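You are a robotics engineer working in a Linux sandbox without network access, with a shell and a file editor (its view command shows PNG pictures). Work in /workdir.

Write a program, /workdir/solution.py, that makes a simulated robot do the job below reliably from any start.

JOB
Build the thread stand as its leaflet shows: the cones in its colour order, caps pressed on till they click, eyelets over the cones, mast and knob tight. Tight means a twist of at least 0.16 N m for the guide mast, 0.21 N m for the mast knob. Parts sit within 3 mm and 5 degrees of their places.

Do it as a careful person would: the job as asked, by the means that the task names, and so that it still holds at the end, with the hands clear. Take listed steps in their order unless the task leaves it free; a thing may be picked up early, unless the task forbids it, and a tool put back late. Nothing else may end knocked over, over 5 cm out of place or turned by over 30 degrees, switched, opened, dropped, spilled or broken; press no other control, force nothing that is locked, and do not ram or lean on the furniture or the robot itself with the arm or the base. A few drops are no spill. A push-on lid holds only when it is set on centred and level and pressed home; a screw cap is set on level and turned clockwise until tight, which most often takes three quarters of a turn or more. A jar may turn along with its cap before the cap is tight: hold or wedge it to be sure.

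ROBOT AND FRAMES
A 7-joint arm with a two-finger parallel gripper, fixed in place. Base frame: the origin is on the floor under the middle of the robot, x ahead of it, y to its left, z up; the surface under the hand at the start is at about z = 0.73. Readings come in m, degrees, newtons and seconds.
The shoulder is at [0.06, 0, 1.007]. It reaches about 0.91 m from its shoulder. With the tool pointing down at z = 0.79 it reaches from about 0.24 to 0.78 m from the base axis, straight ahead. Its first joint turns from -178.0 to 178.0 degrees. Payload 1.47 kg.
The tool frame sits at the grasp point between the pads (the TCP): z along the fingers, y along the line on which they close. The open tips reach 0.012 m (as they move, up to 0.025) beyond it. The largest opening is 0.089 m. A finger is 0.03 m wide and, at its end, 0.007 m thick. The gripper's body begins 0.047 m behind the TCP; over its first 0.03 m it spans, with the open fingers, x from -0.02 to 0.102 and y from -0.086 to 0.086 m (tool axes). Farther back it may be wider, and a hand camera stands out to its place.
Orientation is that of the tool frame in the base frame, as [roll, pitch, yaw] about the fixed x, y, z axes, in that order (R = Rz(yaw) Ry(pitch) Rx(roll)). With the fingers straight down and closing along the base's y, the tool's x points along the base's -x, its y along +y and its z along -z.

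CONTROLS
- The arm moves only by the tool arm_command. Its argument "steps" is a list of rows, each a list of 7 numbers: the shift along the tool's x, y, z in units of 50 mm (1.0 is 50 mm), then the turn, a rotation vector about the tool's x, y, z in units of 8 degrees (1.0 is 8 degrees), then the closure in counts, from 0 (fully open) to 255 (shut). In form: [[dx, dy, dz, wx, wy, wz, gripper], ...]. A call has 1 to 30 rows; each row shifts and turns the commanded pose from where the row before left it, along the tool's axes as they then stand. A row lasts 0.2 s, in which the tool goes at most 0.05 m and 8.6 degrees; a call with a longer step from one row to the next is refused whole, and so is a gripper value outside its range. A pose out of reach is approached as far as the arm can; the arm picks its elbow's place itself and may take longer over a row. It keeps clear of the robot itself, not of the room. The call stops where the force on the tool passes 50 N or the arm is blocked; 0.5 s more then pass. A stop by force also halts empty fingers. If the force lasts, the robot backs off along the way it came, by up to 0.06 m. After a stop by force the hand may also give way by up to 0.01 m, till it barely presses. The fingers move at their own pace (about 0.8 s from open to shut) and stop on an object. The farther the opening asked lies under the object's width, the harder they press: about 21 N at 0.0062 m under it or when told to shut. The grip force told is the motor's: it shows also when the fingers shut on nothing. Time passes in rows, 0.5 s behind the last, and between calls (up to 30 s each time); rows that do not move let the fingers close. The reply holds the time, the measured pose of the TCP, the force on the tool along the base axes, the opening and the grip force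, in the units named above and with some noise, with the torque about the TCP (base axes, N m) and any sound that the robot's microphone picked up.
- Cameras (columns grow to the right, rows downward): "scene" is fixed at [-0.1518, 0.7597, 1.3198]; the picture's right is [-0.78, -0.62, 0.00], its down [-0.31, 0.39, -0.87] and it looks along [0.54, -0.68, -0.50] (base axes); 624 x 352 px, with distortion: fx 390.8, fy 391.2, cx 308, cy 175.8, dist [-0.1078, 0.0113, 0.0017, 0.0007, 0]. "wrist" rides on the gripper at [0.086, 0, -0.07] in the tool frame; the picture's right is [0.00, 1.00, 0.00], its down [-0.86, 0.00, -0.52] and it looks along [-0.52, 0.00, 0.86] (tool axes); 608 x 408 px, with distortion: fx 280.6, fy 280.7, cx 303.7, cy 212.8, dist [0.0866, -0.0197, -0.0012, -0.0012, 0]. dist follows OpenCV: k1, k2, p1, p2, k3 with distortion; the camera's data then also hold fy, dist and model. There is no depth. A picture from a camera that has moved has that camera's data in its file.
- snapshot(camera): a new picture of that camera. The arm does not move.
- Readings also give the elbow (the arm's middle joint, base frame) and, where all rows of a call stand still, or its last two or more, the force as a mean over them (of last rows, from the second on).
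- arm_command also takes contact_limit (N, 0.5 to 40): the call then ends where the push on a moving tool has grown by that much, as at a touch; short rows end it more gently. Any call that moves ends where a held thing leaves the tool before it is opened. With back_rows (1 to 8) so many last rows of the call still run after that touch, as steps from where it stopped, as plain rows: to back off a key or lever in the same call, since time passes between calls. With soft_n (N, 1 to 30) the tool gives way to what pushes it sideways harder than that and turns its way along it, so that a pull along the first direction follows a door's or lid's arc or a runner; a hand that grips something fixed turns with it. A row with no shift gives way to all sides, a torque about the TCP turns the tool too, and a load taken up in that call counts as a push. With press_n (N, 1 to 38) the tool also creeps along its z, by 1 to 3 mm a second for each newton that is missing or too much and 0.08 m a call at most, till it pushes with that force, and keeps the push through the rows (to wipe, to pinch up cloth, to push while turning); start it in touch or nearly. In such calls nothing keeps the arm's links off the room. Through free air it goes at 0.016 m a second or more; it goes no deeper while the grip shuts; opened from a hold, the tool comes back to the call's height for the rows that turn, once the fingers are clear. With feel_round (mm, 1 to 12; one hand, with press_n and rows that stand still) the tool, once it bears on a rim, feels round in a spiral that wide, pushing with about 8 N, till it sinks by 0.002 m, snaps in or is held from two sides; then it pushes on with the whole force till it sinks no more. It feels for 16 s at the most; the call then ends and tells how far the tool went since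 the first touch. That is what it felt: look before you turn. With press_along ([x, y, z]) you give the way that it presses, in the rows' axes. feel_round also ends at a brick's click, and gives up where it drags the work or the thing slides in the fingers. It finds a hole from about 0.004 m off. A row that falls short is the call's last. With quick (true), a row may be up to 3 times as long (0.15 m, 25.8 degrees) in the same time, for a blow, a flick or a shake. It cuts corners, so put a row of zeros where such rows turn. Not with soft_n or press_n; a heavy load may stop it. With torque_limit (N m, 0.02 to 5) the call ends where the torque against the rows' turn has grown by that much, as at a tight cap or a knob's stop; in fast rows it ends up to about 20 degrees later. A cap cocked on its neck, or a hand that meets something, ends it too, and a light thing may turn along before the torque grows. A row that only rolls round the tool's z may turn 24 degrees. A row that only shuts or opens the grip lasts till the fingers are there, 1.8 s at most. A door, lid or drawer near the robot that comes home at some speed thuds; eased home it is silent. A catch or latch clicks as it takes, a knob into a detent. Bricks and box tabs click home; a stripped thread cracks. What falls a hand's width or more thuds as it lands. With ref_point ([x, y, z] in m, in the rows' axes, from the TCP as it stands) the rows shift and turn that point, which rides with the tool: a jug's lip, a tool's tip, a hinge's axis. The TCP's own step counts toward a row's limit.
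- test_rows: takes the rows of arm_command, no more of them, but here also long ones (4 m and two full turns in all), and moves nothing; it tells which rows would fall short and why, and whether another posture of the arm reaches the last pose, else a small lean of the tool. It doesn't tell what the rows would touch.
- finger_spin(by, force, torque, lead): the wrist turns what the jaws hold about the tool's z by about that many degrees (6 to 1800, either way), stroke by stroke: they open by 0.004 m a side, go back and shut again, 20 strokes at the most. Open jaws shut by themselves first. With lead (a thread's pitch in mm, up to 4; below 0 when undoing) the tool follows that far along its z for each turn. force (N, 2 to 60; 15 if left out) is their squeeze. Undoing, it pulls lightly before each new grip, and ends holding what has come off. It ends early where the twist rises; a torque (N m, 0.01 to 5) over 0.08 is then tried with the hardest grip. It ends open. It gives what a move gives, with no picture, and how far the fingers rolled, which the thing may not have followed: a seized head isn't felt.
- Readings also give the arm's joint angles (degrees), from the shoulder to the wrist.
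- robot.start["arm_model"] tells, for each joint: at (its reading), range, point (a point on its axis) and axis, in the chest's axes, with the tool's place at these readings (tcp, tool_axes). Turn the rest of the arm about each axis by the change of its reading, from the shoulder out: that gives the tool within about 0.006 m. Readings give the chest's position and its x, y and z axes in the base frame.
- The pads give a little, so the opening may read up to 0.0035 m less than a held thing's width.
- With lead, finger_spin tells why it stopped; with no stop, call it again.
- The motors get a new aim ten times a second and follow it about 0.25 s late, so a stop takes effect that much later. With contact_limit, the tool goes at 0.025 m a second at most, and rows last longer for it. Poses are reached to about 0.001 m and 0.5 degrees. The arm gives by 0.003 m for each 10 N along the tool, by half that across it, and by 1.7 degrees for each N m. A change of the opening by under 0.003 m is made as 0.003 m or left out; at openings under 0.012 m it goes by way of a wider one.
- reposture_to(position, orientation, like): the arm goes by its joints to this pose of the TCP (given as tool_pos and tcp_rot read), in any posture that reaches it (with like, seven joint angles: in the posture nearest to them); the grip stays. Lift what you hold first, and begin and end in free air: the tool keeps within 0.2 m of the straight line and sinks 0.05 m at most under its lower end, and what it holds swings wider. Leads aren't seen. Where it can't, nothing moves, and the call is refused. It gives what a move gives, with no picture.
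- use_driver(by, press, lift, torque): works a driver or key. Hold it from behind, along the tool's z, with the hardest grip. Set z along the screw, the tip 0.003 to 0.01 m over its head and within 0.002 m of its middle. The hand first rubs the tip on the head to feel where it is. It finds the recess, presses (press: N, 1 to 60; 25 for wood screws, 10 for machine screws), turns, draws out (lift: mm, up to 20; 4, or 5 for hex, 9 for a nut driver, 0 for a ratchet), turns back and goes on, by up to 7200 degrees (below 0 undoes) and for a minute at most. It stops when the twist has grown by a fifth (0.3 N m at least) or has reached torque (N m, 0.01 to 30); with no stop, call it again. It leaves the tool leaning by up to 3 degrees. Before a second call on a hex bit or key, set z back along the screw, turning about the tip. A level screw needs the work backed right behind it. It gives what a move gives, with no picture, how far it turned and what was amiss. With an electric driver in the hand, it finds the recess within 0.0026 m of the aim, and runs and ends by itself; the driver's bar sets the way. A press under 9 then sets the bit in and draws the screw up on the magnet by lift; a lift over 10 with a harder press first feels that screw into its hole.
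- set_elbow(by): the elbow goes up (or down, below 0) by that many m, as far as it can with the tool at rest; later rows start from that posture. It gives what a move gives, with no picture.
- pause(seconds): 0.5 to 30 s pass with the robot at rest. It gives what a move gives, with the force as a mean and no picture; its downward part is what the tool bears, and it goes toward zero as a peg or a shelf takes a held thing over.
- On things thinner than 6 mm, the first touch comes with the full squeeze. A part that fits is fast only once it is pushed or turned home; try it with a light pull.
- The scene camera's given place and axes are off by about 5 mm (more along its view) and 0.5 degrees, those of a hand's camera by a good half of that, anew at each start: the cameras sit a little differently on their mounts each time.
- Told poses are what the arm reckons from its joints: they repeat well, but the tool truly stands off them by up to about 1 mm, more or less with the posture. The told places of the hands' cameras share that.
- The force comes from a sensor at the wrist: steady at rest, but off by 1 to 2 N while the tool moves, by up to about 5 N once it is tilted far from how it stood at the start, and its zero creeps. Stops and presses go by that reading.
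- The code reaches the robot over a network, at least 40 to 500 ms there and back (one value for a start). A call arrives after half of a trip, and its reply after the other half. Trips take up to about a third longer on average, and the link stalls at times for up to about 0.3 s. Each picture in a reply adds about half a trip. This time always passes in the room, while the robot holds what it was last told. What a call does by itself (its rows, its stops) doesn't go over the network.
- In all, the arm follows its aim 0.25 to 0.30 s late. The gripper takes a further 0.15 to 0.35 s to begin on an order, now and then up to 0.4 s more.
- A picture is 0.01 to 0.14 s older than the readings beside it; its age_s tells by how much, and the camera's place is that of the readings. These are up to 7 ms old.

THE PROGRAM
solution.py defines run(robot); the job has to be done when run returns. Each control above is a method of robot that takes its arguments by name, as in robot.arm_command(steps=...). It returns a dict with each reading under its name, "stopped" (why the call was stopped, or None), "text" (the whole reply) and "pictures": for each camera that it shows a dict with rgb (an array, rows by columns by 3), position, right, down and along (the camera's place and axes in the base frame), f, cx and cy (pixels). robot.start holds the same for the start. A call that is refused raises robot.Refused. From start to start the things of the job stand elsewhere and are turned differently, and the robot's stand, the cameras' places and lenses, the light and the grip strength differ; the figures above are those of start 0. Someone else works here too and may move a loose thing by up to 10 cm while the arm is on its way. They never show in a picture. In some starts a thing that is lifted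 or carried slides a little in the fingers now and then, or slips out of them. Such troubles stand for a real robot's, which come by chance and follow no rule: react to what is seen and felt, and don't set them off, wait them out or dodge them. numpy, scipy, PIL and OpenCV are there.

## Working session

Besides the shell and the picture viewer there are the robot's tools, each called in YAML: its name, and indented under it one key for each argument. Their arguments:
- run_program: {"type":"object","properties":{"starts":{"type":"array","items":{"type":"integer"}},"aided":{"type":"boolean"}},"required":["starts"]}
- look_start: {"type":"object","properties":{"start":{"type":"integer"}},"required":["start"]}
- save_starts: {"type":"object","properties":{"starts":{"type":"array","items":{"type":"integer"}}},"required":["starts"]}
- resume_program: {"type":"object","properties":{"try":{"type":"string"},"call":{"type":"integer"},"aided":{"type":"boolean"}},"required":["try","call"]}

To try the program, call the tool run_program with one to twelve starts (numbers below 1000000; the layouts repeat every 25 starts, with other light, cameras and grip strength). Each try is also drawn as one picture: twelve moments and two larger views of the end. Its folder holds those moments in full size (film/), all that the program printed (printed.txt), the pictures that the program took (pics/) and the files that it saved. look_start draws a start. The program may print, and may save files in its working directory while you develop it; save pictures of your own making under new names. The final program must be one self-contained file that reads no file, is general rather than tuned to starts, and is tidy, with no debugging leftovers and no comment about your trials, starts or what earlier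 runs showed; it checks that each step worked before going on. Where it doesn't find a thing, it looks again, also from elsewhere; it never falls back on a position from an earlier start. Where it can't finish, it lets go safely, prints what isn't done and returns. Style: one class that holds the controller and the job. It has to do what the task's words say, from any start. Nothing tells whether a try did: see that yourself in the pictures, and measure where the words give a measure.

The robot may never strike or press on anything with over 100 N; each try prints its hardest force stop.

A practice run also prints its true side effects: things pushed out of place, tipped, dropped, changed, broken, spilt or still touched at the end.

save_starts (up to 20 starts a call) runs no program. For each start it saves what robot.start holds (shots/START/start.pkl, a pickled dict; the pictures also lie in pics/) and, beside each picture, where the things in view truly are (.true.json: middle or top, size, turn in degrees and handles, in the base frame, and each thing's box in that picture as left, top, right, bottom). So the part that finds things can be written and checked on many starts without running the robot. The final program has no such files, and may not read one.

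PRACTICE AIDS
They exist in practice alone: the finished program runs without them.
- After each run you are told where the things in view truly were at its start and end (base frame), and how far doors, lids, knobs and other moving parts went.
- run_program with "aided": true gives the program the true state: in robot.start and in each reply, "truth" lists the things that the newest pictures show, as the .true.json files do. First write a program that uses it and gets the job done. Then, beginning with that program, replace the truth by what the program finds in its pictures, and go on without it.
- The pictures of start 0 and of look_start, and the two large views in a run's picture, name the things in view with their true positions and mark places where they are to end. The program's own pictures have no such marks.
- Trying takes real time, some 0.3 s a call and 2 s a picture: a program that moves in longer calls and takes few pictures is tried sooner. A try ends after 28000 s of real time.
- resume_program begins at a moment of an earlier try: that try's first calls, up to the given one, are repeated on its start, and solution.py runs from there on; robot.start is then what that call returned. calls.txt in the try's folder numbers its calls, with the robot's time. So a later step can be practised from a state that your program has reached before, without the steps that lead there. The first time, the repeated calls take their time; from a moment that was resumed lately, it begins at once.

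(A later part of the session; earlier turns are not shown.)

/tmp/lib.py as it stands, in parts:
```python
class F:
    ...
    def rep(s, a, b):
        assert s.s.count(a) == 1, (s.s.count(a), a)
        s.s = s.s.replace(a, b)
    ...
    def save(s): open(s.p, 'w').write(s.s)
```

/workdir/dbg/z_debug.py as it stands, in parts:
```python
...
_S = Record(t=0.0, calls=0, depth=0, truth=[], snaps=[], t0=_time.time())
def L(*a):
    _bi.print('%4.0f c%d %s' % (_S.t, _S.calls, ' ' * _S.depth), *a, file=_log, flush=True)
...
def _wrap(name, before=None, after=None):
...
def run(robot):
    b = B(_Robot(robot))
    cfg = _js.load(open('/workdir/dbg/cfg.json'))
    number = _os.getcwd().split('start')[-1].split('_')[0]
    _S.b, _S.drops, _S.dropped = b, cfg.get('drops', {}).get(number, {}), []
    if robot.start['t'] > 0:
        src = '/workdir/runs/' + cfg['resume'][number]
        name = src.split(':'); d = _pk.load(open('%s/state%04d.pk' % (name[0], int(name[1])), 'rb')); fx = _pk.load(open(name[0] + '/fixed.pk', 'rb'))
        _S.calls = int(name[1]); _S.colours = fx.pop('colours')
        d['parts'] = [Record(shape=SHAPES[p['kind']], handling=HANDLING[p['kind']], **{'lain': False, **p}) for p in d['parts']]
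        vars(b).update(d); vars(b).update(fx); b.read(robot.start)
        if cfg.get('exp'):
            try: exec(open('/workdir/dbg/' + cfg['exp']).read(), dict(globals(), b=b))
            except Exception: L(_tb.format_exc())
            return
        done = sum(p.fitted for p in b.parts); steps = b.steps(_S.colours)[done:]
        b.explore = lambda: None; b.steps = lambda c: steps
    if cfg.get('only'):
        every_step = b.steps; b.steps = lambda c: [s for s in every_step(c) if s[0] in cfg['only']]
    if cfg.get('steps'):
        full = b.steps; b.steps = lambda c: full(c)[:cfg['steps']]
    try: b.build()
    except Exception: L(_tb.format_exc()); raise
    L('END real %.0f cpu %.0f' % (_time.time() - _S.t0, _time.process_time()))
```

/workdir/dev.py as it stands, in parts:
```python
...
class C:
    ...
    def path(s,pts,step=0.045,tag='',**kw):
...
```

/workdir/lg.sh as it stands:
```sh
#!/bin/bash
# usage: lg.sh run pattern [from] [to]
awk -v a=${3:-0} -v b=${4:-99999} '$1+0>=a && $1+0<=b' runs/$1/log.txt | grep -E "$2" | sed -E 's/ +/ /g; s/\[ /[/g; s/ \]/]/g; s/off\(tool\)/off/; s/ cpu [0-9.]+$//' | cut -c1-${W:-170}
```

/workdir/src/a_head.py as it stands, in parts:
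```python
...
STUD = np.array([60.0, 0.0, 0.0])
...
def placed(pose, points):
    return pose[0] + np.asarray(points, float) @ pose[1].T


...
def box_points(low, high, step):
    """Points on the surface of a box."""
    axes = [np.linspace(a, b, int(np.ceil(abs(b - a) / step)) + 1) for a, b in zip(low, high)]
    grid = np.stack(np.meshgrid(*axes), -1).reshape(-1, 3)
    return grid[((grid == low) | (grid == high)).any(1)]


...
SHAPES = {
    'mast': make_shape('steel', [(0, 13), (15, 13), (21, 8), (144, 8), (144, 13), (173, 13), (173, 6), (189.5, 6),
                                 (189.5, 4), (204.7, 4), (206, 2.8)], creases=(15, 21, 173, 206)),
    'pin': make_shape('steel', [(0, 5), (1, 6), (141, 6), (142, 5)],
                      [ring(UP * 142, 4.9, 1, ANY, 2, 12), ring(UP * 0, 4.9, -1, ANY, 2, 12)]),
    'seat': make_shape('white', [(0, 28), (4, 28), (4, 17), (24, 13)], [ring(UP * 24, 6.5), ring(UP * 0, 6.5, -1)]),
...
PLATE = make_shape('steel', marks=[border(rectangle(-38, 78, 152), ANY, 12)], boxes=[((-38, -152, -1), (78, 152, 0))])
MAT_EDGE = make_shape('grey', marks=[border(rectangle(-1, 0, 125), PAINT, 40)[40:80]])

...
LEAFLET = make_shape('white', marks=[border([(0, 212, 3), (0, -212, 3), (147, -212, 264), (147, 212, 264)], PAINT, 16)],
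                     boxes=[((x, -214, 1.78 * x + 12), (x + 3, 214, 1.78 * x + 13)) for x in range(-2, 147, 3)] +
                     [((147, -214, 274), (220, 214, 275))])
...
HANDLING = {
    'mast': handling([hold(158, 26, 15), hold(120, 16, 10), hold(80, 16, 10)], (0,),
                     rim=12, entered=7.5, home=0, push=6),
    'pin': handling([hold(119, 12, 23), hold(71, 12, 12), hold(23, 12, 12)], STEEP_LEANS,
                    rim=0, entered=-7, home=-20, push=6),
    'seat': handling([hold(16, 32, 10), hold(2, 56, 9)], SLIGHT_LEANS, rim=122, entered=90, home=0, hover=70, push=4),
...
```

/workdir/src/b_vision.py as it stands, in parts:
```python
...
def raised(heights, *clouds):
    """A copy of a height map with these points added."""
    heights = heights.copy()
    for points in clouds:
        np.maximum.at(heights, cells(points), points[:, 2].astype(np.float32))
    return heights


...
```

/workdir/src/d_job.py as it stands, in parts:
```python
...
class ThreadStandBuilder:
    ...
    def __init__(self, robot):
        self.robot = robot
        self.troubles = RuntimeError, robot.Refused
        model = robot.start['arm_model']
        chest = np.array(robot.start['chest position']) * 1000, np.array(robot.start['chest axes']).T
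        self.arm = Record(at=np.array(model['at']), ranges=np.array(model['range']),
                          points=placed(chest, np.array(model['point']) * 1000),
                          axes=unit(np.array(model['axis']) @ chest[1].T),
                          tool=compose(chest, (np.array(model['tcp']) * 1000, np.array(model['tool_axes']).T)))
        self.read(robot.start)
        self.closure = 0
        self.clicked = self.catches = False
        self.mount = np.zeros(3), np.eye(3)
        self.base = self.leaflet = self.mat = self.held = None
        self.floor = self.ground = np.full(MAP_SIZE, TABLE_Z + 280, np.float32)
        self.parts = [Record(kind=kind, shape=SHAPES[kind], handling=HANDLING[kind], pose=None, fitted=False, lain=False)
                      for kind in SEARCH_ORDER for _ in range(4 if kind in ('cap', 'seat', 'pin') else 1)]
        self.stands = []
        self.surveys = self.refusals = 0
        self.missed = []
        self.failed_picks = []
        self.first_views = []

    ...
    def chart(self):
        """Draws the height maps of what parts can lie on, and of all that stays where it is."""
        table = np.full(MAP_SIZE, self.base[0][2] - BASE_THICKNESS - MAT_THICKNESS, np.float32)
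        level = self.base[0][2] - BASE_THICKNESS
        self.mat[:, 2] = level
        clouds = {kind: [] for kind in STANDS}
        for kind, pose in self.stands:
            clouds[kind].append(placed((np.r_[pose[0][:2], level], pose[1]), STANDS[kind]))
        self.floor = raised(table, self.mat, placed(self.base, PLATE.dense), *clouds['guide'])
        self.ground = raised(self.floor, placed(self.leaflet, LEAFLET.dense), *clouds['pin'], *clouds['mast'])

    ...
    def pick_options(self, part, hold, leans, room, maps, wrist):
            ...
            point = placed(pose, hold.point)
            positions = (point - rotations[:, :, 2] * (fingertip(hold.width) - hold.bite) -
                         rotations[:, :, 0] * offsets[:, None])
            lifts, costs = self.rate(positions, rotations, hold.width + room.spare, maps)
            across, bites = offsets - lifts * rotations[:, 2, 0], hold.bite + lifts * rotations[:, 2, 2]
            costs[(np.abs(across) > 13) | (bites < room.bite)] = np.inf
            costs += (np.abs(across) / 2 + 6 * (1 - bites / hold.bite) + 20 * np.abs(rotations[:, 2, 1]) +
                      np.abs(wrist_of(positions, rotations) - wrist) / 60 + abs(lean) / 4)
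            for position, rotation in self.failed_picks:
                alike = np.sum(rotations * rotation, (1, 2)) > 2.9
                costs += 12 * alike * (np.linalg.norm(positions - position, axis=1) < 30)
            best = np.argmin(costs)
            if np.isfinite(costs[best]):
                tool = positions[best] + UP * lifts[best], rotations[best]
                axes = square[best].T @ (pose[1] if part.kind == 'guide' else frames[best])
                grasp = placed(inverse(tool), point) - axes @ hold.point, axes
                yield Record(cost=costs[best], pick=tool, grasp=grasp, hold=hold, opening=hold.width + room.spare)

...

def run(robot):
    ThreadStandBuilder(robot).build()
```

```bash
cd /workdir && cat > /tmp/p.py <<'E'
import sys; sys.path.insert(0,'/workdir/dbg')
from lib import F
f=F('/workdir/src/d_job.py')
f.rep("""        self.ground = raised(self.floor, placed(self.leaflet, LEAFLET.dense), *clouds['pin'], *clouds['mast'])""",
"""        self.ground = raised(self.floor, placed(self.leaflet, LEAFLET.dense), placed(self.base, STUD_POINTS),
                             *clouds['pin'], *clouds['mast'])""")
f.rep("""            for position, rotation in self.failed_picks:
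                alike = np.sum(rotations * rotation, (1, 2)) > 2.9
                costs += 12 * alike * (np.linalg.norm(positions - position, axis=1) < 30)
""","""            failures = sum((np.sum(rotations * rotation, (1, 2)) > 2.9) *
                           (np.linalg.norm(positions - position, axis=1) < 30)
                           for position, rotation in self.failed_picks)
            costs += np.where(failures > 2, np.inf, 12 * failures)
""")
f.rep("""        self.parts = [Record(kind=kind, shape=SHAPES[kind], handling=HANDLING[kind], pose=None, fitted=False, lain=False)
                      for kind""","""        self.parts = [Record(kind=kind, shape=SHAPES[kind], handling=HANDLING[kind], pose=None, fitted=False,
                             lain=False)
                      for kind""")
f.save()
f=F('/workdir/src/a_head.py')
f.rep("""MAT_EDGE = ""","""STUD_POINTS = box_points(STUD - [4, 4, 0], STUD + [4, 4, HANDLING_RIM], 1.4)
MAT_EDGE = """.replace('HANDLING_RIM','12'))
f.save()
f=F('/workdir/dbg/z_debug.py')
f.rep("def run(robot):","""def _lain(s, r, p, g):
    n = sum(q.fitted for q in s.parts if q.kind == 'pin')
    if p.kind == 'pin' and n in _S.flips: p.lain = True; _S.flips.remove(n); _S.fool = True
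_wrap('take', after=_lain)
def _fool(s, r, c, g):
    if r and _S.fool: s.catches = _S.fool = False; L('FOOLED')
_wrap('try_cap', after=_fool)
def run(robot):""")
f.rep("    _S.b, _S.drops","    _S.flips, _S.fool = cfg.get('flips', {}).get(number, []), False\n    _S.b, _S.drops")
f.save()
E
python3 /tmp/p.py; cat > dbg/cfg.json <<'E'
{"only":["mast","pin"],"flips":{"0":[0],"1":[1],"2":[3],"3":[2]}}
E
./mk.sh; awk 'length>120' src/*.py
```

```text
2076 solution.py
```

run_program:
  starts: [0,1,2,3]
  aided: true

```text
start 0: the program ran to its end; ended at 1298 s after 551 calls; force stops 3, the hardest at 68 N; side effects: none; picture: runs/025_start0/film.png
truly, at the start (base frame, m): spool pin middle [0.565, -0.151, 0.81], turned -90.0 degrees; cone seat middle [0.47, -0.175, 0.751], turned -90.0 degrees; red thread cone middle [0.478, 0.33, 0.791], turned 125.0 degrees; spool pin middle [0.565, -0.197, 0.81], turned -90.0 degrees; cone seat middle [0.416, -0.272, 0.751], turned 50.0 degrees; yellow thread cone middle [0.383, 0.305, 0.791], turned -105.0 degrees; spool pin middle [0.565, -0.243, 0.81], turned -90.0 degrees; cone seat middle [0.304, -0.206, 0.751], turned -39.0 degrees; blue thread cone middle [0.56, 0.325, 0.791], turned -90.0 degrees; spool pin middle [0.565, -0.289, 0.81], turned -90.0 degrees; cone seat middle [0.643, -0.353, 0.742], turned 85.0 degrees; green thread cone middle [0.298, 0.288, 0.791], turned 5.0 degrees; thread guide middle [0.358, 0.05, 0.761], turned -90.0 degrees; spool cap middle [0.342, 0.481, 0.744], turned 133.0 degrees; spool cap middle [0.403, 0.414, 0.748], turned 8.0 degrees; spool cap middle [0.305, 0.412, 0.748], turned -52.0 degrees
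truly, at the end (base frame, m): spool pin middle [0.497, 0.164, 0.815], turned -56.0 degrees; cone seat middle [0.47, -0.175, 0.751], turned -90.0 degrees; red thread cone middle [0.478, 0.33, 0.791], turned 125.0 degrees; spool pin middle [0.378, -0.133, 0.745], turned 180.0 degrees; cone seat middle [0.416, -0.272, 0.751], turned 50.0 degrees; yellow thread cone middle [0.383, 0.305, 0.791], turned -105.0 degrees; spool pin middle [0.497, 0.088, 0.815], turned 83.0 degrees; cone seat middle [0.304, -0.206, 0.751], turned -39.0 degrees; blue thread cone middle [0.56, 0.325, 0.791], turned -90.0 degrees; spool pin middle [0.54, 0.255, 0.763], turned -37.0 degrees; cone seat middle [0.643, -0.353, 0.742], turned 85.0 degrees; green thread cone middle [0.298, 0.288, 0.791], turned 5.0 degrees; thread guide middle [0.358, 0.05, 0.761], turned -90.0 degrees; spool cap middle [0.342, 0.481, 0.744], turned 133.0 degrees; spool cap middle [0.404, 0.413, 0.748], turned 8.0 degrees; spool cap middle [0.305, 0.412, 0.748], turned -52.0 degrees
A pin is upside down and has to be turned over.
There is no way to take the pin as it lies.
Trying again, as the arm was stopped: stopped in row 5: the force on the tool passed its limit at 68 N (the readings are from after the stop); the commanded pose is now the measured one.
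Trying again, as the arm was stopped: stopped in row 5: the force on the tool passed its limit at 58 N (the readings are from after the stop); the commanded pose is now the measured one.
There is no way to take the pin as it lies.
Trying again, as the arm was stopped: stopped in row 5: the force on the tool passed its limit at 58 N (the readings are from after the stop); the commanded pose is now the measured one.
There is no way to take the pin as it lies.
Trying again, as the pin slipped out of the fingers.
Trying again, as the pin slipped out of the fingers.
There is no way to take the pin as it lies.
Trying again, as the fingers met something above the pin.
There is no way to take the pin as it lies.
There is no way to take the pin as it lies.
There is no way to take the pin as it lies.
There is no way to take the pin as it lies.
There is no way to take the pin as it lies.
There is no way to take the pin as it lies.
There is no way to take the pin as it lies.
There is no way to take the pin as it lies.
There is no way to take the pin as it lies.
There is no way to take the pin as it lies.
There is no way to take the pin as it lies.
Stopped, as the pin could not be fitted. Not fitted: red, yellow, blue, green, cap, cap, cap, cap, knob, guide, seat, seat, seat, seat, pin, pin

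start 1: the program ran to its end; ended at 1138 s after 699 calls; force stops 0; side effects: none; picture: runs/025_start1/film.png
truly, at the start (base frame, m): spool pin middle [0.506, 0.363, 0.81], turned -45.0 degrees; cone seat middle [0.499, 0.28, 0.751], turned 134.0 degrees; red thread cone middle [0.103, 0.626, 0.791], turned -45.0 degrees; spool pin middle [0.539, 0.331, 0.81], turned -45.0 degrees; cone seat middle [0.712, 0.271, 0.742], turned -179.0 degrees; yellow thread cone middle [0.128, 0.803, 0.791], turned -136.0 degrees; spool pin middle [0.571, 0.298, 0.81], turned -45.0 degrees; cone seat middle [0.371, 0.201, 0.751], turned 34.0 degrees; blue thread cone middle [0.166, 0.696, 0.791], turned -45.0 degrees; spool pin middle [0.604, 0.266, 0.81], turned -45.0 degrees; cone seat middle [0.448, 0.049, 0.751], turned -135.0 degrees; green thread cone middle [0.035, 0.671, 0.791], turned -148.0 degrees; thread guide middle [0.217, 0.359, 0.761], turned -45.0 degrees; spool cap middle [-0.045, 0.645, 0.748], turned 83.0 degrees; spool cap middle [0.003, 0.511, 0.748], turned 179.0 degrees; spool cap middle [-0.097, 0.581, 0.748], turned 35.0 degrees
truly, at the end (base frame, m): spool pin middle [0.236, 0.538, 0.815], turned -16.0 degrees; cone seat middle [0.499, 0.28, 0.751], turned 134.0 degrees; red thread cone middle [0.103, 0.626, 0.791], turned -45.0 degrees; spool pin middle [0.289, 0.484, 0.815], turned -87.0 degrees; cone seat middle [0.712, 0.271, 0.742], turned -179.0 degrees; yellow thread cone middle [0.128, 0.803, 0.791], turned -136.0 degrees; spool pin middle [0.343, 0.43, 0.815], turned -35.0 degrees; cone seat middle [0.371, 0.201, 0.751], turned 34.0 degrees; blue thread cone middle [0.166, 0.697, 0.791], turned -45.0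 degrees; spool pin middle [0.397, 0.377, 0.815], turned -19.0 degrees; cone seat middle [0.448, 0.05, 0.751], turned -135.0 degrees; green thread cone middle [0.035, 0.671, 0.791], turned -148.0 degrees; thread guide middle [0.217, 0.359, 0.761], turned -45.0 degrees; spool cap middle [-0.045, 0.645, 0.748], turned 83.0 degrees; spool cap middle [0.003, 0.511, 0.748], turned 179.0 degrees; spool cap middle [-0.097, 0.581, 0.748], turned 35.0 degrees
A pin is upside down and has to be turned over.
A pin is upside down and has to be turned over.
Trying again, as the pin does not sit at its place.
Trying again, as the pin does not sit at its place.
Trying again, as the cap is not where it was.
The thread stand is built.

start 2: the program ran to its end; ended at 938 s after 480 calls; force stops 0; side effects: none; picture: runs/025_start2/film.png
truly, at the start (base frame, m): spool pin middle [0.615, -0.051, 0.81], turned -90.0 degrees; cone seat middle [0.563, -0.288, 0.747], turned -68.0 degrees; red thread cone middle [0.477, 0.436, 0.791], turned 50.0 degrees; spool pin middle [0.615, -0.097, 0.81], turned -90.0 degrees; cone seat middle [0.551, -0.132, 0.751], turned -19.0 degrees; yellow thread cone middle [0.61, 0.52, 0.791], turned -90.0 degrees; spool pin middle [0.615, -0.143, 0.81], turned -90.0 degrees; cone seat middle [0.437, -0.122, 0.751], turned -109.0 degrees; blue thread cone middle [0.61, 0.425, 0.791], turned -90.0 degrees; spool pin middle [0.615, -0.189, 0.81], turned -90.0 degrees; cone seat middle [0.383, -0.213, 0.751], turned 140.0 degrees; green thread cone middle [0.515, 0.515, 0.791], turned -90.0 degrees; thread guide middle [0.407, 0.15, 0.761], turned -90.0 degrees; spool cap middle [0.403, 0.546, 0.748], turned -92.0 degrees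; spool cap middle [0.352, 0.472, 0.748], turned 29.0 degrees; spool cap middle [0.405, 0.468, 0.748], turned -90.0 degrees
truly, at the end (base frame, m): spool pin middle [0.547, 0.264, 0.815], turned -58.0 degrees; cone seat middle [0.563, -0.289, 0.747], turned -68.0 degrees; red thread cone middle [0.477, 0.436, 0.791], turned 50.0 degrees; spool pin middle [0.547, 0.188, 0.815], turned -36.0 degrees; cone seat middle [0.551, -0.132, 0.751], turned -19.0 degrees; yellow thread cone middle [0.61, 0.52, 0.791], turned -90.0 degrees; spool pin middle [0.547, 0.112, 0.815], turned -91.0 degrees; cone seat middle [0.437, -0.122, 0.751], turned -109.0 degrees; blue thread cone middle [0.61, 0.425, 0.791], turned -90.0 degrees; spool pin middle [0.547, 0.036, 0.815], turned -86.0 degrees; cone seat middle [0.383, -0.213, 0.751], turned 140.0 degrees; green thread cone middle [0.515, 0.515, 0.791], turned -90.0 degrees; thread guide middle [0.408, 0.15, 0.761], turned -90.0 degrees; spool cap middle [0.402, 0.548, 0.748], turned -93.0 degrees; spool cap middle [0.352, 0.472, 0.748], turned 29.0 degrees; spool cap middle [0.405, 0.468, 0.748], turned -90.0 degrees
A pin is upside down and has to be turned over.
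A pin is upside down and has to be turned over.
The thread stand is built.

start 3: the program ran to its end; ended at 680 s after 354 calls; force stops 0; side effects: none; picture: runs/025_start3/film.png
truly, at the start (base frame, m): spool pin middle [0.612, 0.257, 0.81], turned -45.0 degrees; cone seat middle [0.606, -0.053, 0.751], turned -41.0 degrees; red thread cone middle [0.209, 0.52, 0.791], turned -45.0 degrees; spool pin middle [0.645, 0.225, 0.81], turned -45.0 degrees; cone seat middle [0.652, 0.147, 0.751], turned -51.0 degrees; yellow thread cone middle [0.205, 0.658, 0.791], turned -45.0 degrees; spool pin middle [0.677, 0.192, 0.81], turned -45.0 degrees; cone seat middle [0.451, 0.068, 0.751], turned 113.0 degrees; blue thread cone middle [0.272, 0.59, 0.791], turned -45.0 degrees; spool pin middle [0.71, 0.16, 0.81], turned -45.0 degrees; cone seat middle [0.56, 0.013, 0.751], turned 63.0 degrees; green thread cone middle [0.141, 0.587, 0.791], turned -45.0 degrees; thread guide middle [0.324, 0.253, 0.761], turned -45.0 degrees; spool cap middle [0.214, 0.419, 0.748], turned 48.0 degrees; spool cap middle [0.095, 0.456, 0.748], turned -71.0 degrees; spool cap middle [0.097, 0.527, 0.748], turned 151.0 degrees
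truly, at the end (base frame, m): spool pin middle [0.342, 0.432, 0.815], turned -17.0 degrees; cone seat middle [0.606, -0.053, 0.751], turned -41.0 degrees; red thread cone middle [0.209, 0.52, 0.791], turned -45.0 degrees; spool pin middle [0.395, 0.378, 0.815], turned 16.0 degrees; cone seat middle [0.652, 0.147, 0.751], turned -51.0 degrees; yellow thread cone middle [0.205, 0.658, 0.791], turned -45.0 degrees; spool pin middle [0.449, 0.324, 0.815], turned -25.0 degrees; cone seat middle [0.451, 0.068, 0.751], turned 113.0 degrees; blue thread cone middle [0.272, 0.59, 0.791], turned -45.0 degrees; spool pin middle [0.503, 0.271, 0.815], turned -29.0 degrees; cone seat middle [0.56, 0.013, 0.751], turned 63.0 degrees; green thread cone middle [0.141, 0.587, 0.791], turned -45.0 degrees; thread guide middle [0.324, 0.253, 0.761], turned -45.0 degrees; spool cap middle [0.133, 0.411, 0.748], turned 50.0 degrees; spool cap middle [0.096, 0.456, 0.748], turned -71.0 degrees; spool cap middle [0.097, 0.527, 0.748], turned 151.0 degrees
Trying again, as the fingers did not close on the cap.
A pin is upside down and has to be turned over.
A pin is upside down and has to be turned over.
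The thread stand is built.
```

```bash
cd /workdir; W=200 ./lg.sh 025_start0 "STEP|plan|took|PRINT|examine|RECOVERED|TRI|FOOL|passed|sits" 150 760
```

```text
 203 c79 sits mast True [557.2 50.5 867.8] tilt 0.0 q0.88
 203 c79 === STEP pin [0. 114. 0.] real 460
 203 c79 plan pin cost 0.8 pick [527.4 -16.6 859.4 143.2 -0. -0.1] place [467.2 20.6 864.3 139.4 -0. 0.] lift 0.0 lean -0 open 29
 213 c85 examine pin True [15, 16] [565.5 -150.8 811.3] err [0.5 0.2 1.3] tilt 0.0/0 q0.85
 213 c85 plan pin cost 0.2 pick [527.5 -16.6 859.8 133.2 -0. -0.] place [467.2 20.6 864.3 129.4 -0. 0.] lift 0.0 lean 0 open 29
 220 c88 took pin o11.9 grasp [-0.4 0. 119.8]
 242 c103 sits pin True [497.2 164.5 815.8] err [0.2 0.5 0.8] tilt 0.0/0 q0.90
 242 c103 plan cap cost 3.6 pick [538.5 50.3 766. 115. 2.8 4.] place [467.2 20.6 902.7 109.4 -0. 0.] lift 0.0 lean -0 open 45
 254 c110 examine cap True [20, 21] [402.8 414.4 749.2] err [-0.2 0.4 1.2] tilt 0.0/0 q0.94
 254 c110 plan cap cost 0.9 pick [537.8 50.4 765.7 112.6 0. 0.] place [467.2 20.6 900.3 109.4 -0. 0.] lift 0.0 lean -0 open 45
 260 c113 took cap o28.0 grasp [0.4 -0. 25.4]
 294 c130 TRIED True catches True [0]
 294 c130 FOOLED
 294 c130 PRINT A pin is upside down and has to be turned over.
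 294 c130 plan TIDY pin none
 294 c130 PRINT There is no way to take the pin as it lies.
 294 c130 plan pin cost 11.6 pick [542.4 -21.3 859.1 109.2 0. 0.] place [467.2 20.6 864.3 129.4 -0. 0.] lift 0.0 lean 0 open 29
 319 c136 examine pin True [23, 24] [565.5 -196.5 811.1] err [0.5 0.5 1.1] tilt 0.0/0 q0.88
 319 c136 plan pin cost 11.7 pick [542.4 -21.2 859.6 106.6 -0. 0.] place [467.2 20.6 864.3 79.4 -0. 0.] lift 0.0 lean 0 open 29
 326 c139 took pin o11.9 grasp [0.6 0. 119.5]
 334 c143 . 5r [507.4 168.1 980.8] F [-0.2 0.2 2.7] Tz -0.01 o11.9 stops so far: 1, the hardest at 68 N stopped in row 5: the force on the tool passed its limit at 68 N (the readings are from after th
 334 c143 PRINT Trying again, as the arm was stopped: stopped in row 5: the force on the tool passed its limit at 68 N (the readings are from after the stop); the commanded pose is now the measured on
 371 c161 RECOVERED pin [566.4 -196.9 811.3] err [1.4 -0.9 1.3] tilt 0.0/0 
 371 c161 plan pin cost 11.2 pick [543.4 -21.2 859.8 79.3 0. 0.] place [467.2 20.6 864.3 79.4 -0. 0.] lift 0.0 lean 0 open 29
 383 c166 examine pin True [30, 31] [565.7 -196.1 811.] err [0.7 -0.1 1.] tilt 0.0/0 q0.92
 383 c166 plan pin cost 11.2 pick [542.4 -21.2 859.5 75.1 -0. 0.] place [467.2 20.6 864.3 69.4 0. 0.] lift 0.0 lean -0 open 29
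 390 c169 took pin o11.9 grasp [-0.5 -0. 119.5]
 398 c173 . 5r [506.8 168.5 977.4] F [0.7 0.3 -0.9] Tz -0.02 o11.5 stops so far: 2, the hardest at 68 N stopped in row 5: the force on the tool passed its limit at 58 N (the readings are from after th
 398 c173 PRINT Trying again, as the arm was stopped: stopped in row 5: the force on the tool passed its limit at 58 N (the readings are from after the stop); the commanded pose is now the measured on
 436 c191 RECOVERED pin [659.3 -148.8 734.6] err [2.3 0.2 -1.4] tilt 90.0/90 
 446 c196 examine pin True [37, 38] [657.9 -148.6 736.6] err [0.9 0.4 0.6] tilt 90.0/90 q0.96
 446 c196 plan pin none
 446 c196 plan TIDY pin none
 446 c196 PRINT There is no way to take the pin as it lies.
 446 c196 plan pin cost 12.1 pick [560.8 -25.7 858.9 150.5 -0.2 0.1] place [467.2 20.6 864.3 129.4 -0. 0.] lift 0.0 lean -0 open 29
 458 c202 examine pin True [39, 40] [565.4 -242.8 811.] err [0.4 0.2 1.] tilt 0.0/0 q0.88
 458 c202 plan pin cost 11.6 pick [560.7 -25.7 859.5 150.4 -0. -0.] place [467.2 20.6 864.3 129.4 -0. 0.] lift 0.0 lean 0 open 29
 464 c204 took pin o11.5 grasp [-0. 0. 119.1]
 473 c208 . 5r [508. 167.8 981.1] F [0. -0.4 2.5] Tz -0.01 o11.5 stops so far: 3, the hardest at 68 N stopped in row 5: the force on the tool passed its limit at 58 N (the readings are from after the 
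 473 c208 PRINT Trying again, as the arm was stopped: stopped in row 5: the force on the tool passed its limit at 58 N (the readings are from after the stop); the commanded pose is now the measured on
 514 c228 RECOVERED pin [657.6 -149. 736.2] err [0.6 -0. 0.2] tilt 92.6/90 
 526 c233 examine pin True [46, 47] [657.8 -148.2 736.6] err [0.8 0.8 0.6] tilt 90.0/90 q0.96
 526 c233 plan pin none
 526 c233 plan TIDY pin none
 526 c233 PRINT There is no way to take the pin as it lies.
 526 c233 plan pin cost 11.8 pick [582.1 -29.8 858.3 176. -0.1 0.3] place [467.2 20.6 864.3 209.4 -0. -0.] lift 0.0 lean -0 open 29
 539 c239 examine pin True [48, 49] [565.5 -288.8 811.2] err [0.5 0.2 1.2] tilt 0.0/0 q0.82
 539 c239 plan pin cost 11.8 pick [582.2 -29.7 859.7 172.1 -0. -0.] place [467.2 20.6 864.3 209.4 -0. -0.] lift 0.0 lean -0 open 29
 546 c242 took pin o11.9 grasp [-0.6 -0. 119.5]
 553 c245 PRINT Trying again, as the pin slipped out of the fingers.
 582 c259 RECOVERED pin [667. 54.7 781.5] err [-4. 1.7 7.5] tilt 66.3/56 
 592 c264 examine pin True [55, 56] [670.5 54.1 771.2] err [-0.5 1.1 -2.8] tilt 60.3/56 q0.90
 592 c264 plan pin none
 592 c264 plan TIDY pin cost 31.2 pick [604.6 4.7 783.5 11.9 6.7 8.1] place [346.2 -23.1 761. 113.1 -36. 0.] lift 8.6 lean -54 open 20
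 604 c267 examine pin True [55, 56, 57] [670.2 53.7 772.9] err [-0.8 0.7 -1.1] tilt 57.5/56 q0.89
 604 c267 plan pin none
 604 c267 plan TIDY pin cost 29.8 pick [605. 4.7 785.7 12.6 5.4 11.1] place [345.6 -22.8 761. 102.8 -41.4 7.3] lift 8.3 lean -48 open 20
 614 c270 took pin o11.9 grasp [43. 0. 58.6]
 643 c286 RECOVERED pin [380.9 -135.3 744.4] err [1.9 -0.3 -0.6] tilt 90.5/90 
 657 c293 examine pin True [62, 63] [381.3 -135.5 745.7] err [2.3 -0.5 0.7] tilt 90.0/90 q0.86
 657 c293 plan pin cost 36.6 pick [342.6 -14.9 769.6 93.3 -29.4 6.] place [449. 18.7 864. 41.3 52. -30.] lift 0.0 lean -60 open 29
 662 c296 examine pin True [62, 63, 64] [381. -135.3 745.6] err [2. -0.3 0.6] tilt 90.0/90 q0.86
 662 c296 plan pin cost 33.5 pick [342.7 -14.9 769.6 92.7 -29.3 6.4] place [451.9 18.3 864. 51.7 56.4 -20.5] lift 0.0 lean -60 open 29
 668 c298 took pin o11.9 grasp [91.4 -0. 80.]
 676 c302 PRINT Trying again, as the pin slipped out of the fingers.
 715 c321 RECOVERED pin [497.4 164.6 816.2] err [0.4 0.6 1.2] tilt 0.1/0 
 715 c321 plan cap cost 1.9 pick [537.8 50.4 765.6 142.3 -0.3 0.] place [467.2 20.6 900.3 139.4 -0. 0.] lift 0.0 lean -0 open 45
 725 c327 examine cap True [72, 73] [402.8 414. 749.2] err [-0.2 -0. 1.2] tilt 0.0/0 q0.96
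 725 c327 plan cap cost 1.2 pick [537.5 50.4 765.7 133.3 0. 0.] place [467.2 20.6 900.3 129.4 -0. 0.] lift 0.0 lean -0 open 45
 732 c330 took cap o28.0 grasp [-0.4 0. 25.1]
```

View /workdir/runs/025_start0/film.png

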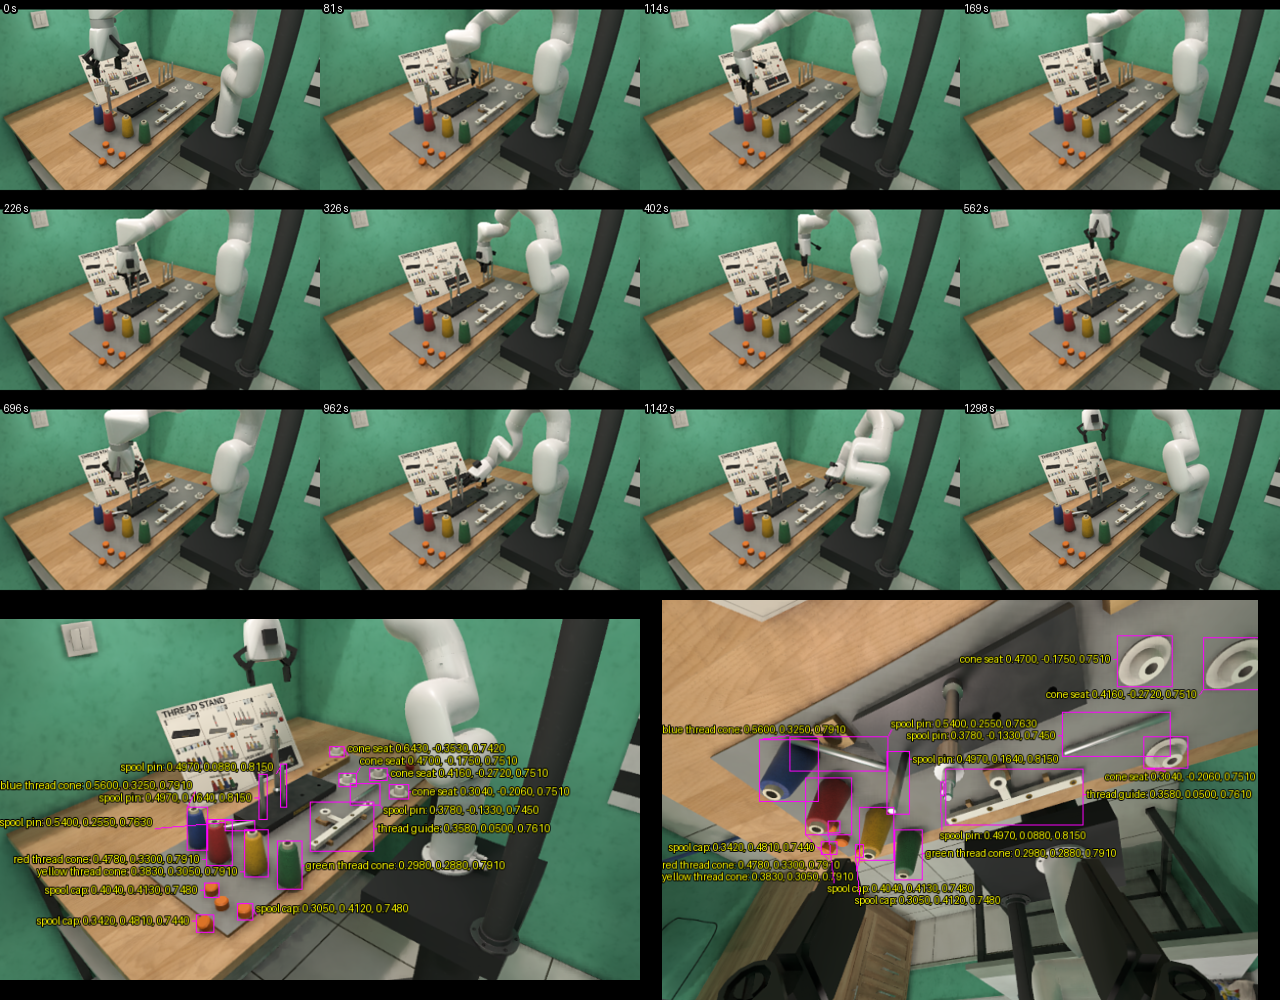

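```bash
cd /workdir && cat t55.py | head -40; ls runs/025_start0/*.pk; for s in 1 2 3; do echo "-- $s"; W=170 ./lg.sh 025_start$s "TIDY|PRINT|TRIED|FOOL|sits pin" ; done; for s in 0 1 2 3; do W=150 ./lg.sh 025_start$s "." | sed -n '/TRY CAP/,/TRIED/p' | grep -E "\. 9r.*TOUCH|TRIED" | awk '{print $7,$8}' | tr '\n' ' '; echo; done
```

```text
# can the guide be taken from synthetic resting poses, with the stand built?
from t43 import *
def builder_at(run,kind):
    st=[l for l in open(f'runs/{run}/log.txt') if '=== STEP '+kind in l][0].split()[1][1:]
    d=pickle.load(open(f'runs/{run}/state{int(st):04d}.pk','rb')); fx=pickle.load(open(f'runs/{run}/fixed.pk','rb'))
    b=ThreadStandBuilder.__new__(ThreadStandBuilder); d['parts']=[Record(shape=SHAPES[p['kind']],handling=HANDLING[p['kind']],**p) for p in d['parts']]
    vars(b).update(d); vars(b).update(fx); b.failed_picks=[]; b.missed=[]; return b
def rest(b,g,x,y,yaw,pitch,roll=0):
    R=b.base[1]@turned(UP*yaw)@turned([roll,0,0])@turned([0,pitch,0]); P=placed(b.base,(x,y,0))-R@[-60,0,7]
    g.pose=None; H=b.heights(); pts=placed((P,R),g.shape.dense); P[2]+=(H[cells(pts)]-pts[:,2]).max(); g.pose=P,R
def desc(b,g,pl):
    if not pl: return 'NONE'
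    R=pl.place[1]@pl.grasp[1]
    return '%s w%d c%.0f %.0f/%.0f ->%.0f(%+.0f)'%('FIT' if pl.fitting else 'tidy',pl.hold.width,pl.cost,angle_between(-UP,pl.pick[1][:,2]),angle_between(-UP,pl.place[1][:,2]),angle_between(UP,R[:,2]),R[2,0]*60)
if __name__=='__main__':
  for run in sys.argv[1:]:
    b=builder_at(run,'guide'); g=[p for p in b.parts if p.kind=='guide'][0]; goal=compose(b.base,(STUD+UP*173,np.eye(3)))
    for a in [(-70,0,0,-40),(-60,0,0,-80),(-60,0,0,-120),(-70,0,0,120),(-100,30,20,60,20),(-90,0,0,90),(-80,0,0,160),(-80,0,0,186),(-150,0,0,186),(-130,-60,30,186),(-130,60,-60,186),(0,0,0,60),(38,0,0,-90),(-230,0,0,-15)]:
        rest(b,g,*a); t=time.process_time(); out=[]
        for _ in range(4):
            pl=b.plan_fitting(g,goal,180) or b.plan_tidying(g,180); out.append(desc(b,g,pl))
            if not pl or pl.fitting: break
            P,R=compose(pl.place,pl.grasp); tilt=angle_between(UP,R[:,2]); yaw=heading(R[:,1])-90-heading(b.base[1][:,0]); x,y,_=placed(inverse(b.base),placed((P,R),[-60,0,7]))
            rest(b,g,x,y,yaw,0 if tilt<70 else -90 if tilt<100 else 186)
        print(run[4:],a,' | '.join(out),'cpu %.0f'%(time.process_time()-t),flush=True)
runs/025_start0/fixed.pk
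runs/025_start0/snaps.pk
runs/025_start0/state0034.pk
runs/025_start0/state0079.pk
runs/025_start0/state0347.pk
runs/025_start0/state0490.pk
-- 1
 217 c100 sits pin True [235.6 537.8 816.] err [-0.4 -0.2 1.] tilt 0.0/0 q0.85
 251 c123 sits pin True [289.3 484.1 816.] err [0.3 -0.9 1.] tilt 0.0/0 q0.88
 299 c151 TRIED True catches True [0]
 299 c151 FOOLED
 299 c151 PRINT A pin is upside down and has to be turned over.
 299 c151 plan TIDY pin cost 57.4 pick [525.2 63.7 822.4 41.3 23.2 6.2] place [488.6 79.9 759.8 70.1 -33. -57.2] lift 7.3 lean 156 open 20
 385 c194 sits pin False [289.3 484.1 816.] err [0.3 0.1 1.] tilt 0.0/180 q0.83
 393 c199 sits pin True [289.3 484.1 816.] err [0.3 0.1 1.] tilt 0.0/180 q0.82
 437 c225 TRIED True catches False [180]
 437 c225 PRINT A pin is upside down and has to be turned over.
 437 c225 plan TIDY pin cost 58.5 pick [525.2 63.7 822.4 41.3 23.2 6.2] place [488.6 79.9 759.8 70.1 -33. -57.2] lift 7.3 lean 156 open 20
 624 c365 sits pin False [289.3 484.1 816.] tilt 0.0 q0.60
 633 c370 sits pin False [289.3 484.1 816.] tilt 0.0 q0.37
 633 c370 PRINT Trying again, as the pin does not sit at its place.
 680 c397 plan TIDY pin cost 29.6 pick [477.5 67.3 790.4 299.6 0. -0.] place [493.4 81.5 765.3 248.5 0. 0.] lift 0.2 lean -90 open 29
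 687 c400 plan TIDY pin cost 27.6 pick [477.4 67.3 790.4 299.7 -0. 0.] place [493.4 81.5 765.3 248.5 0. 0.] lift 0.2 lean -90 open 29
 837 c518 sits pin False [289.3 484.1 816.] tilt 0.0 q0.48
 845 c523 sits pin False [289.3 484.1 816.] tilt 0.0 q0.37
 845 c523 PRINT Trying again, as the pin does not sit at its place.
 893 c551 plan TIDY pin cost 54.2 pick [513.3 67.5 792.9 143.1 27.5 -46.4] place [508.2 85.3 768.1 64.7 -27. -46.8] lift 0.0 lean 144 open 29
 898 c554 plan TIDY pin cost 53.6 pick [512.8 67.6 792.9 143.1 27.5 -46.4] place [508.2 85.3 768.1 64.7 -27. -46.8] lift 0.0 lean 144 open 29
 975 c599 sits pin False [289.3 484.1 816.] err [0.3 0.1 1.] tilt 0.0/0 q0.73
 983 c604 sits pin True [289.3 484.1 816.] err [0.3 0.1 1.] tilt 0.0/0 q0.80
 992 c610 PRINT Trying again, as the cap is not where it was.
1067 c652 TRIED True catches True [0]
1099 c673 sits pin True [343.1 430.3 816.] err [0.1 0.3 1.] tilt 0.0/0 q0.91
1133 c696 sits pin True [396.8 376.6 816.] err [-0.2 -0.4 1.] tilt 0.0/0 q0.88
1133 c696 PRINT The thread stand is built.
-- 2
 234 c100 sits pin True [546.7 264.8 816.1] err [-0.3 0.8 1.1] tilt 0.0/0 q0.88
 270 c123 sits pin True [546.8 188.8 816.1] err [-0.2 0.8 1.1] tilt 0.0/0 q0.86
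 307 c146 sits pin True [546.8 112.8 816.1] err [-0.2 0.8 1.1] tilt 0.0/0 q0.80
 340 c166 sits pin True [546.8 36.8 816.1] err [-0.2 0.8 1.1] tilt 0.0/0 q0.82
 396 c196 TRIED True catches True [0]
 396 c196 FOOLED
 396 c196 PRINT A pin is upside down and has to be turned over.
 396 c196 plan TIDY pin cost 60.0 pick [502. 4.2 822.5 175.8 -0. 24.] place [505.8 43.2 759.9 86.8 -50.6 -42.4] lift 7.5 lean 156 open 20
 459 c222 plan TIDY pin cost 27.6 pick [507.1 42.3 766.9 267.9 4.6 3.9] place [477.9 36.7 767. 253.3 5.6 2.1] lift 0.0 lean -84 open 29
 465 c225 plan TIDY pin cost 27.4 pick [506.9 42.2 766.9 268. 4.6 3.9] place [477.9 36.7 767. 253.3 5.6 2.1] lift 0.0 lean -84 open 29
 505 c248 plan TIDY pin cost 27.4 pick [482.6 36.8 765.5 73.5 0. 0.] place [505.5 42.4 765.9 67.6 0. 0.] lift 0.0 lean 90 open 29
 511 c251 plan TIDY pin cost 27.4 pick [482.6 36.9 765.5 72.9 -0. -0.] place [505.5 42.4 765.9 67.6 0. 0.] lift 0.0 lean 90 open 29
 585 c294 sits pin True [546.8 36.8 816.1] err [-0.2 0.8 1.1] tilt 0.0/180 q0.81
 638 c323 TRIED True catches False [180]
 638 c323 PRINT A pin is upside down and has to be turned over.
 638 c323 plan TIDY pin cost 60.7 pick [502. 4.2 822.5 175.8 -0. 24.] place [505.8 43.2 759.9 86.8 -50.6 -42.4] lift 7.5 lean 156 open 20
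 706 c351 plan TIDY pin cost 27.6 pick [506.5 42.2 766.9 268.4 4.6 3.9] place [477.9 36.7 766.9 253.3 5.6 2.1] lift 0.1 lean -84 open 29
 712 c354 plan TIDY pin cost 27.4 pick [506.2 42.2 766.9 267.6 4.6 3.8] place [477.9 36.7 767. 253.3 5.6 2.1] lift 0.0 lean -84 open 29
 759 c380 plan TIDY pin cost 27.4 pick [482.1 36.8 765.5 253. 0. 0.] place [505.5 42.4 765.9 257.6 0. 0.] lift 0.0 lean -90 open 29
 765 c384 plan TIDY pin cost 27.4 pick [481.7 36.6 765.5 253.5 0. 0.] place [505.5 42.4 766. 257.6 0. 0.] lift 0.0 lean -90 open 29
 805 c407 plan TIDY pin cost 27.5 pick [508.5 42.5 765.5 78.5 -0. -0.] place [478.3 36.8 765.8 63.2 0. 0.] lift 0.0 lean 90 open 29
 811 c410 plan TIDY pin cost 27.5 pick [508.1 42.6 765.5 78.8 -0. -0.] place [478.3 36.8 765.9 63.2 0. 0.] lift 0.0 lean 90 open 29
 881 c451 sits pin True [546.8 36.8 816.1] err [-0.2 0.8 1.1] tilt 0.0/0 q0.83
 931 c477 TRIED True catches True [0]
 931 c477 PRINT The thread stand is built.
-- 3
 212 c98 sits pin True [341.6 432.1 815.9] err [-0.4 0.1 0.9] tilt 0.0/0 q0.91
 244 c118 sits pin True [395.3 378.4 815.9] err [0.3 0.4 0.9] tilt 0.0/0 q0.89
 273 c139 sits pin True [449.1 324.7 815.9] err [0.1 0.7 0.9] tilt 0.0/0 q0.88
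 290 c149 PRINT Trying again, as the fingers did not close on the cap.
 366 c192 TRIED True catches True [0]
 366 c192 FOOLED
 366 c192 PRINT A pin is upside down and has to be turned over.
 366 c192 plan TIDY pin cost 52.4 pick [512.8 38.4 822.3 116.6 10.1 21.8] place [500.6 15.1 759.7 294.9 50.6 42.4] lift 7.5 lean 156 open 20
 453 c235 sits pin True [449.1 324.7 815.9] err [0.1 0.7 0.9] tilt 0.0/180 q0.92
 497 c260 TRIED True catches False [180]
 497 c260 PRINT A pin is upside down and has to be turned over.
 503 c262 plan TIDY pin cost 50.4 pick [505.8 38.3 822.3 86.7 19.7 13.8] place [500.6 15.1 759.7 294.9 50.6 42.4] lift 7.5 lean 156 open 20
 596 c304 sits pin True [449.1 324.7 815.9] err [0.1 0.7 0.9] tilt 0.0/0 q0.94
 642 c330 TRIED True catches True [0]
 674 c351 sits pin True [502.9 271. 815.9] err [-0.1 -0. 0.9] tilt 0.0/0 q0.92
 674 c351 PRINT The thread stand is built.
901.9] F 912.6] F [0]  901.8] F 912.6] F [0]  901.7] F 912.3] F [0]  
902.5] F 913.2] F [0]  901.5] F 913.4] F [180]  903.7] F 914.2] F [0]  
902.4] F 913.2] F [0]  900.2] F 912.2] F [180]  902.4] F 912.9] F [0]  
901.7] F 912.7] F [0]  900.5] F 912.5] F [180]  900.9] F 911.6] F [0]  
```

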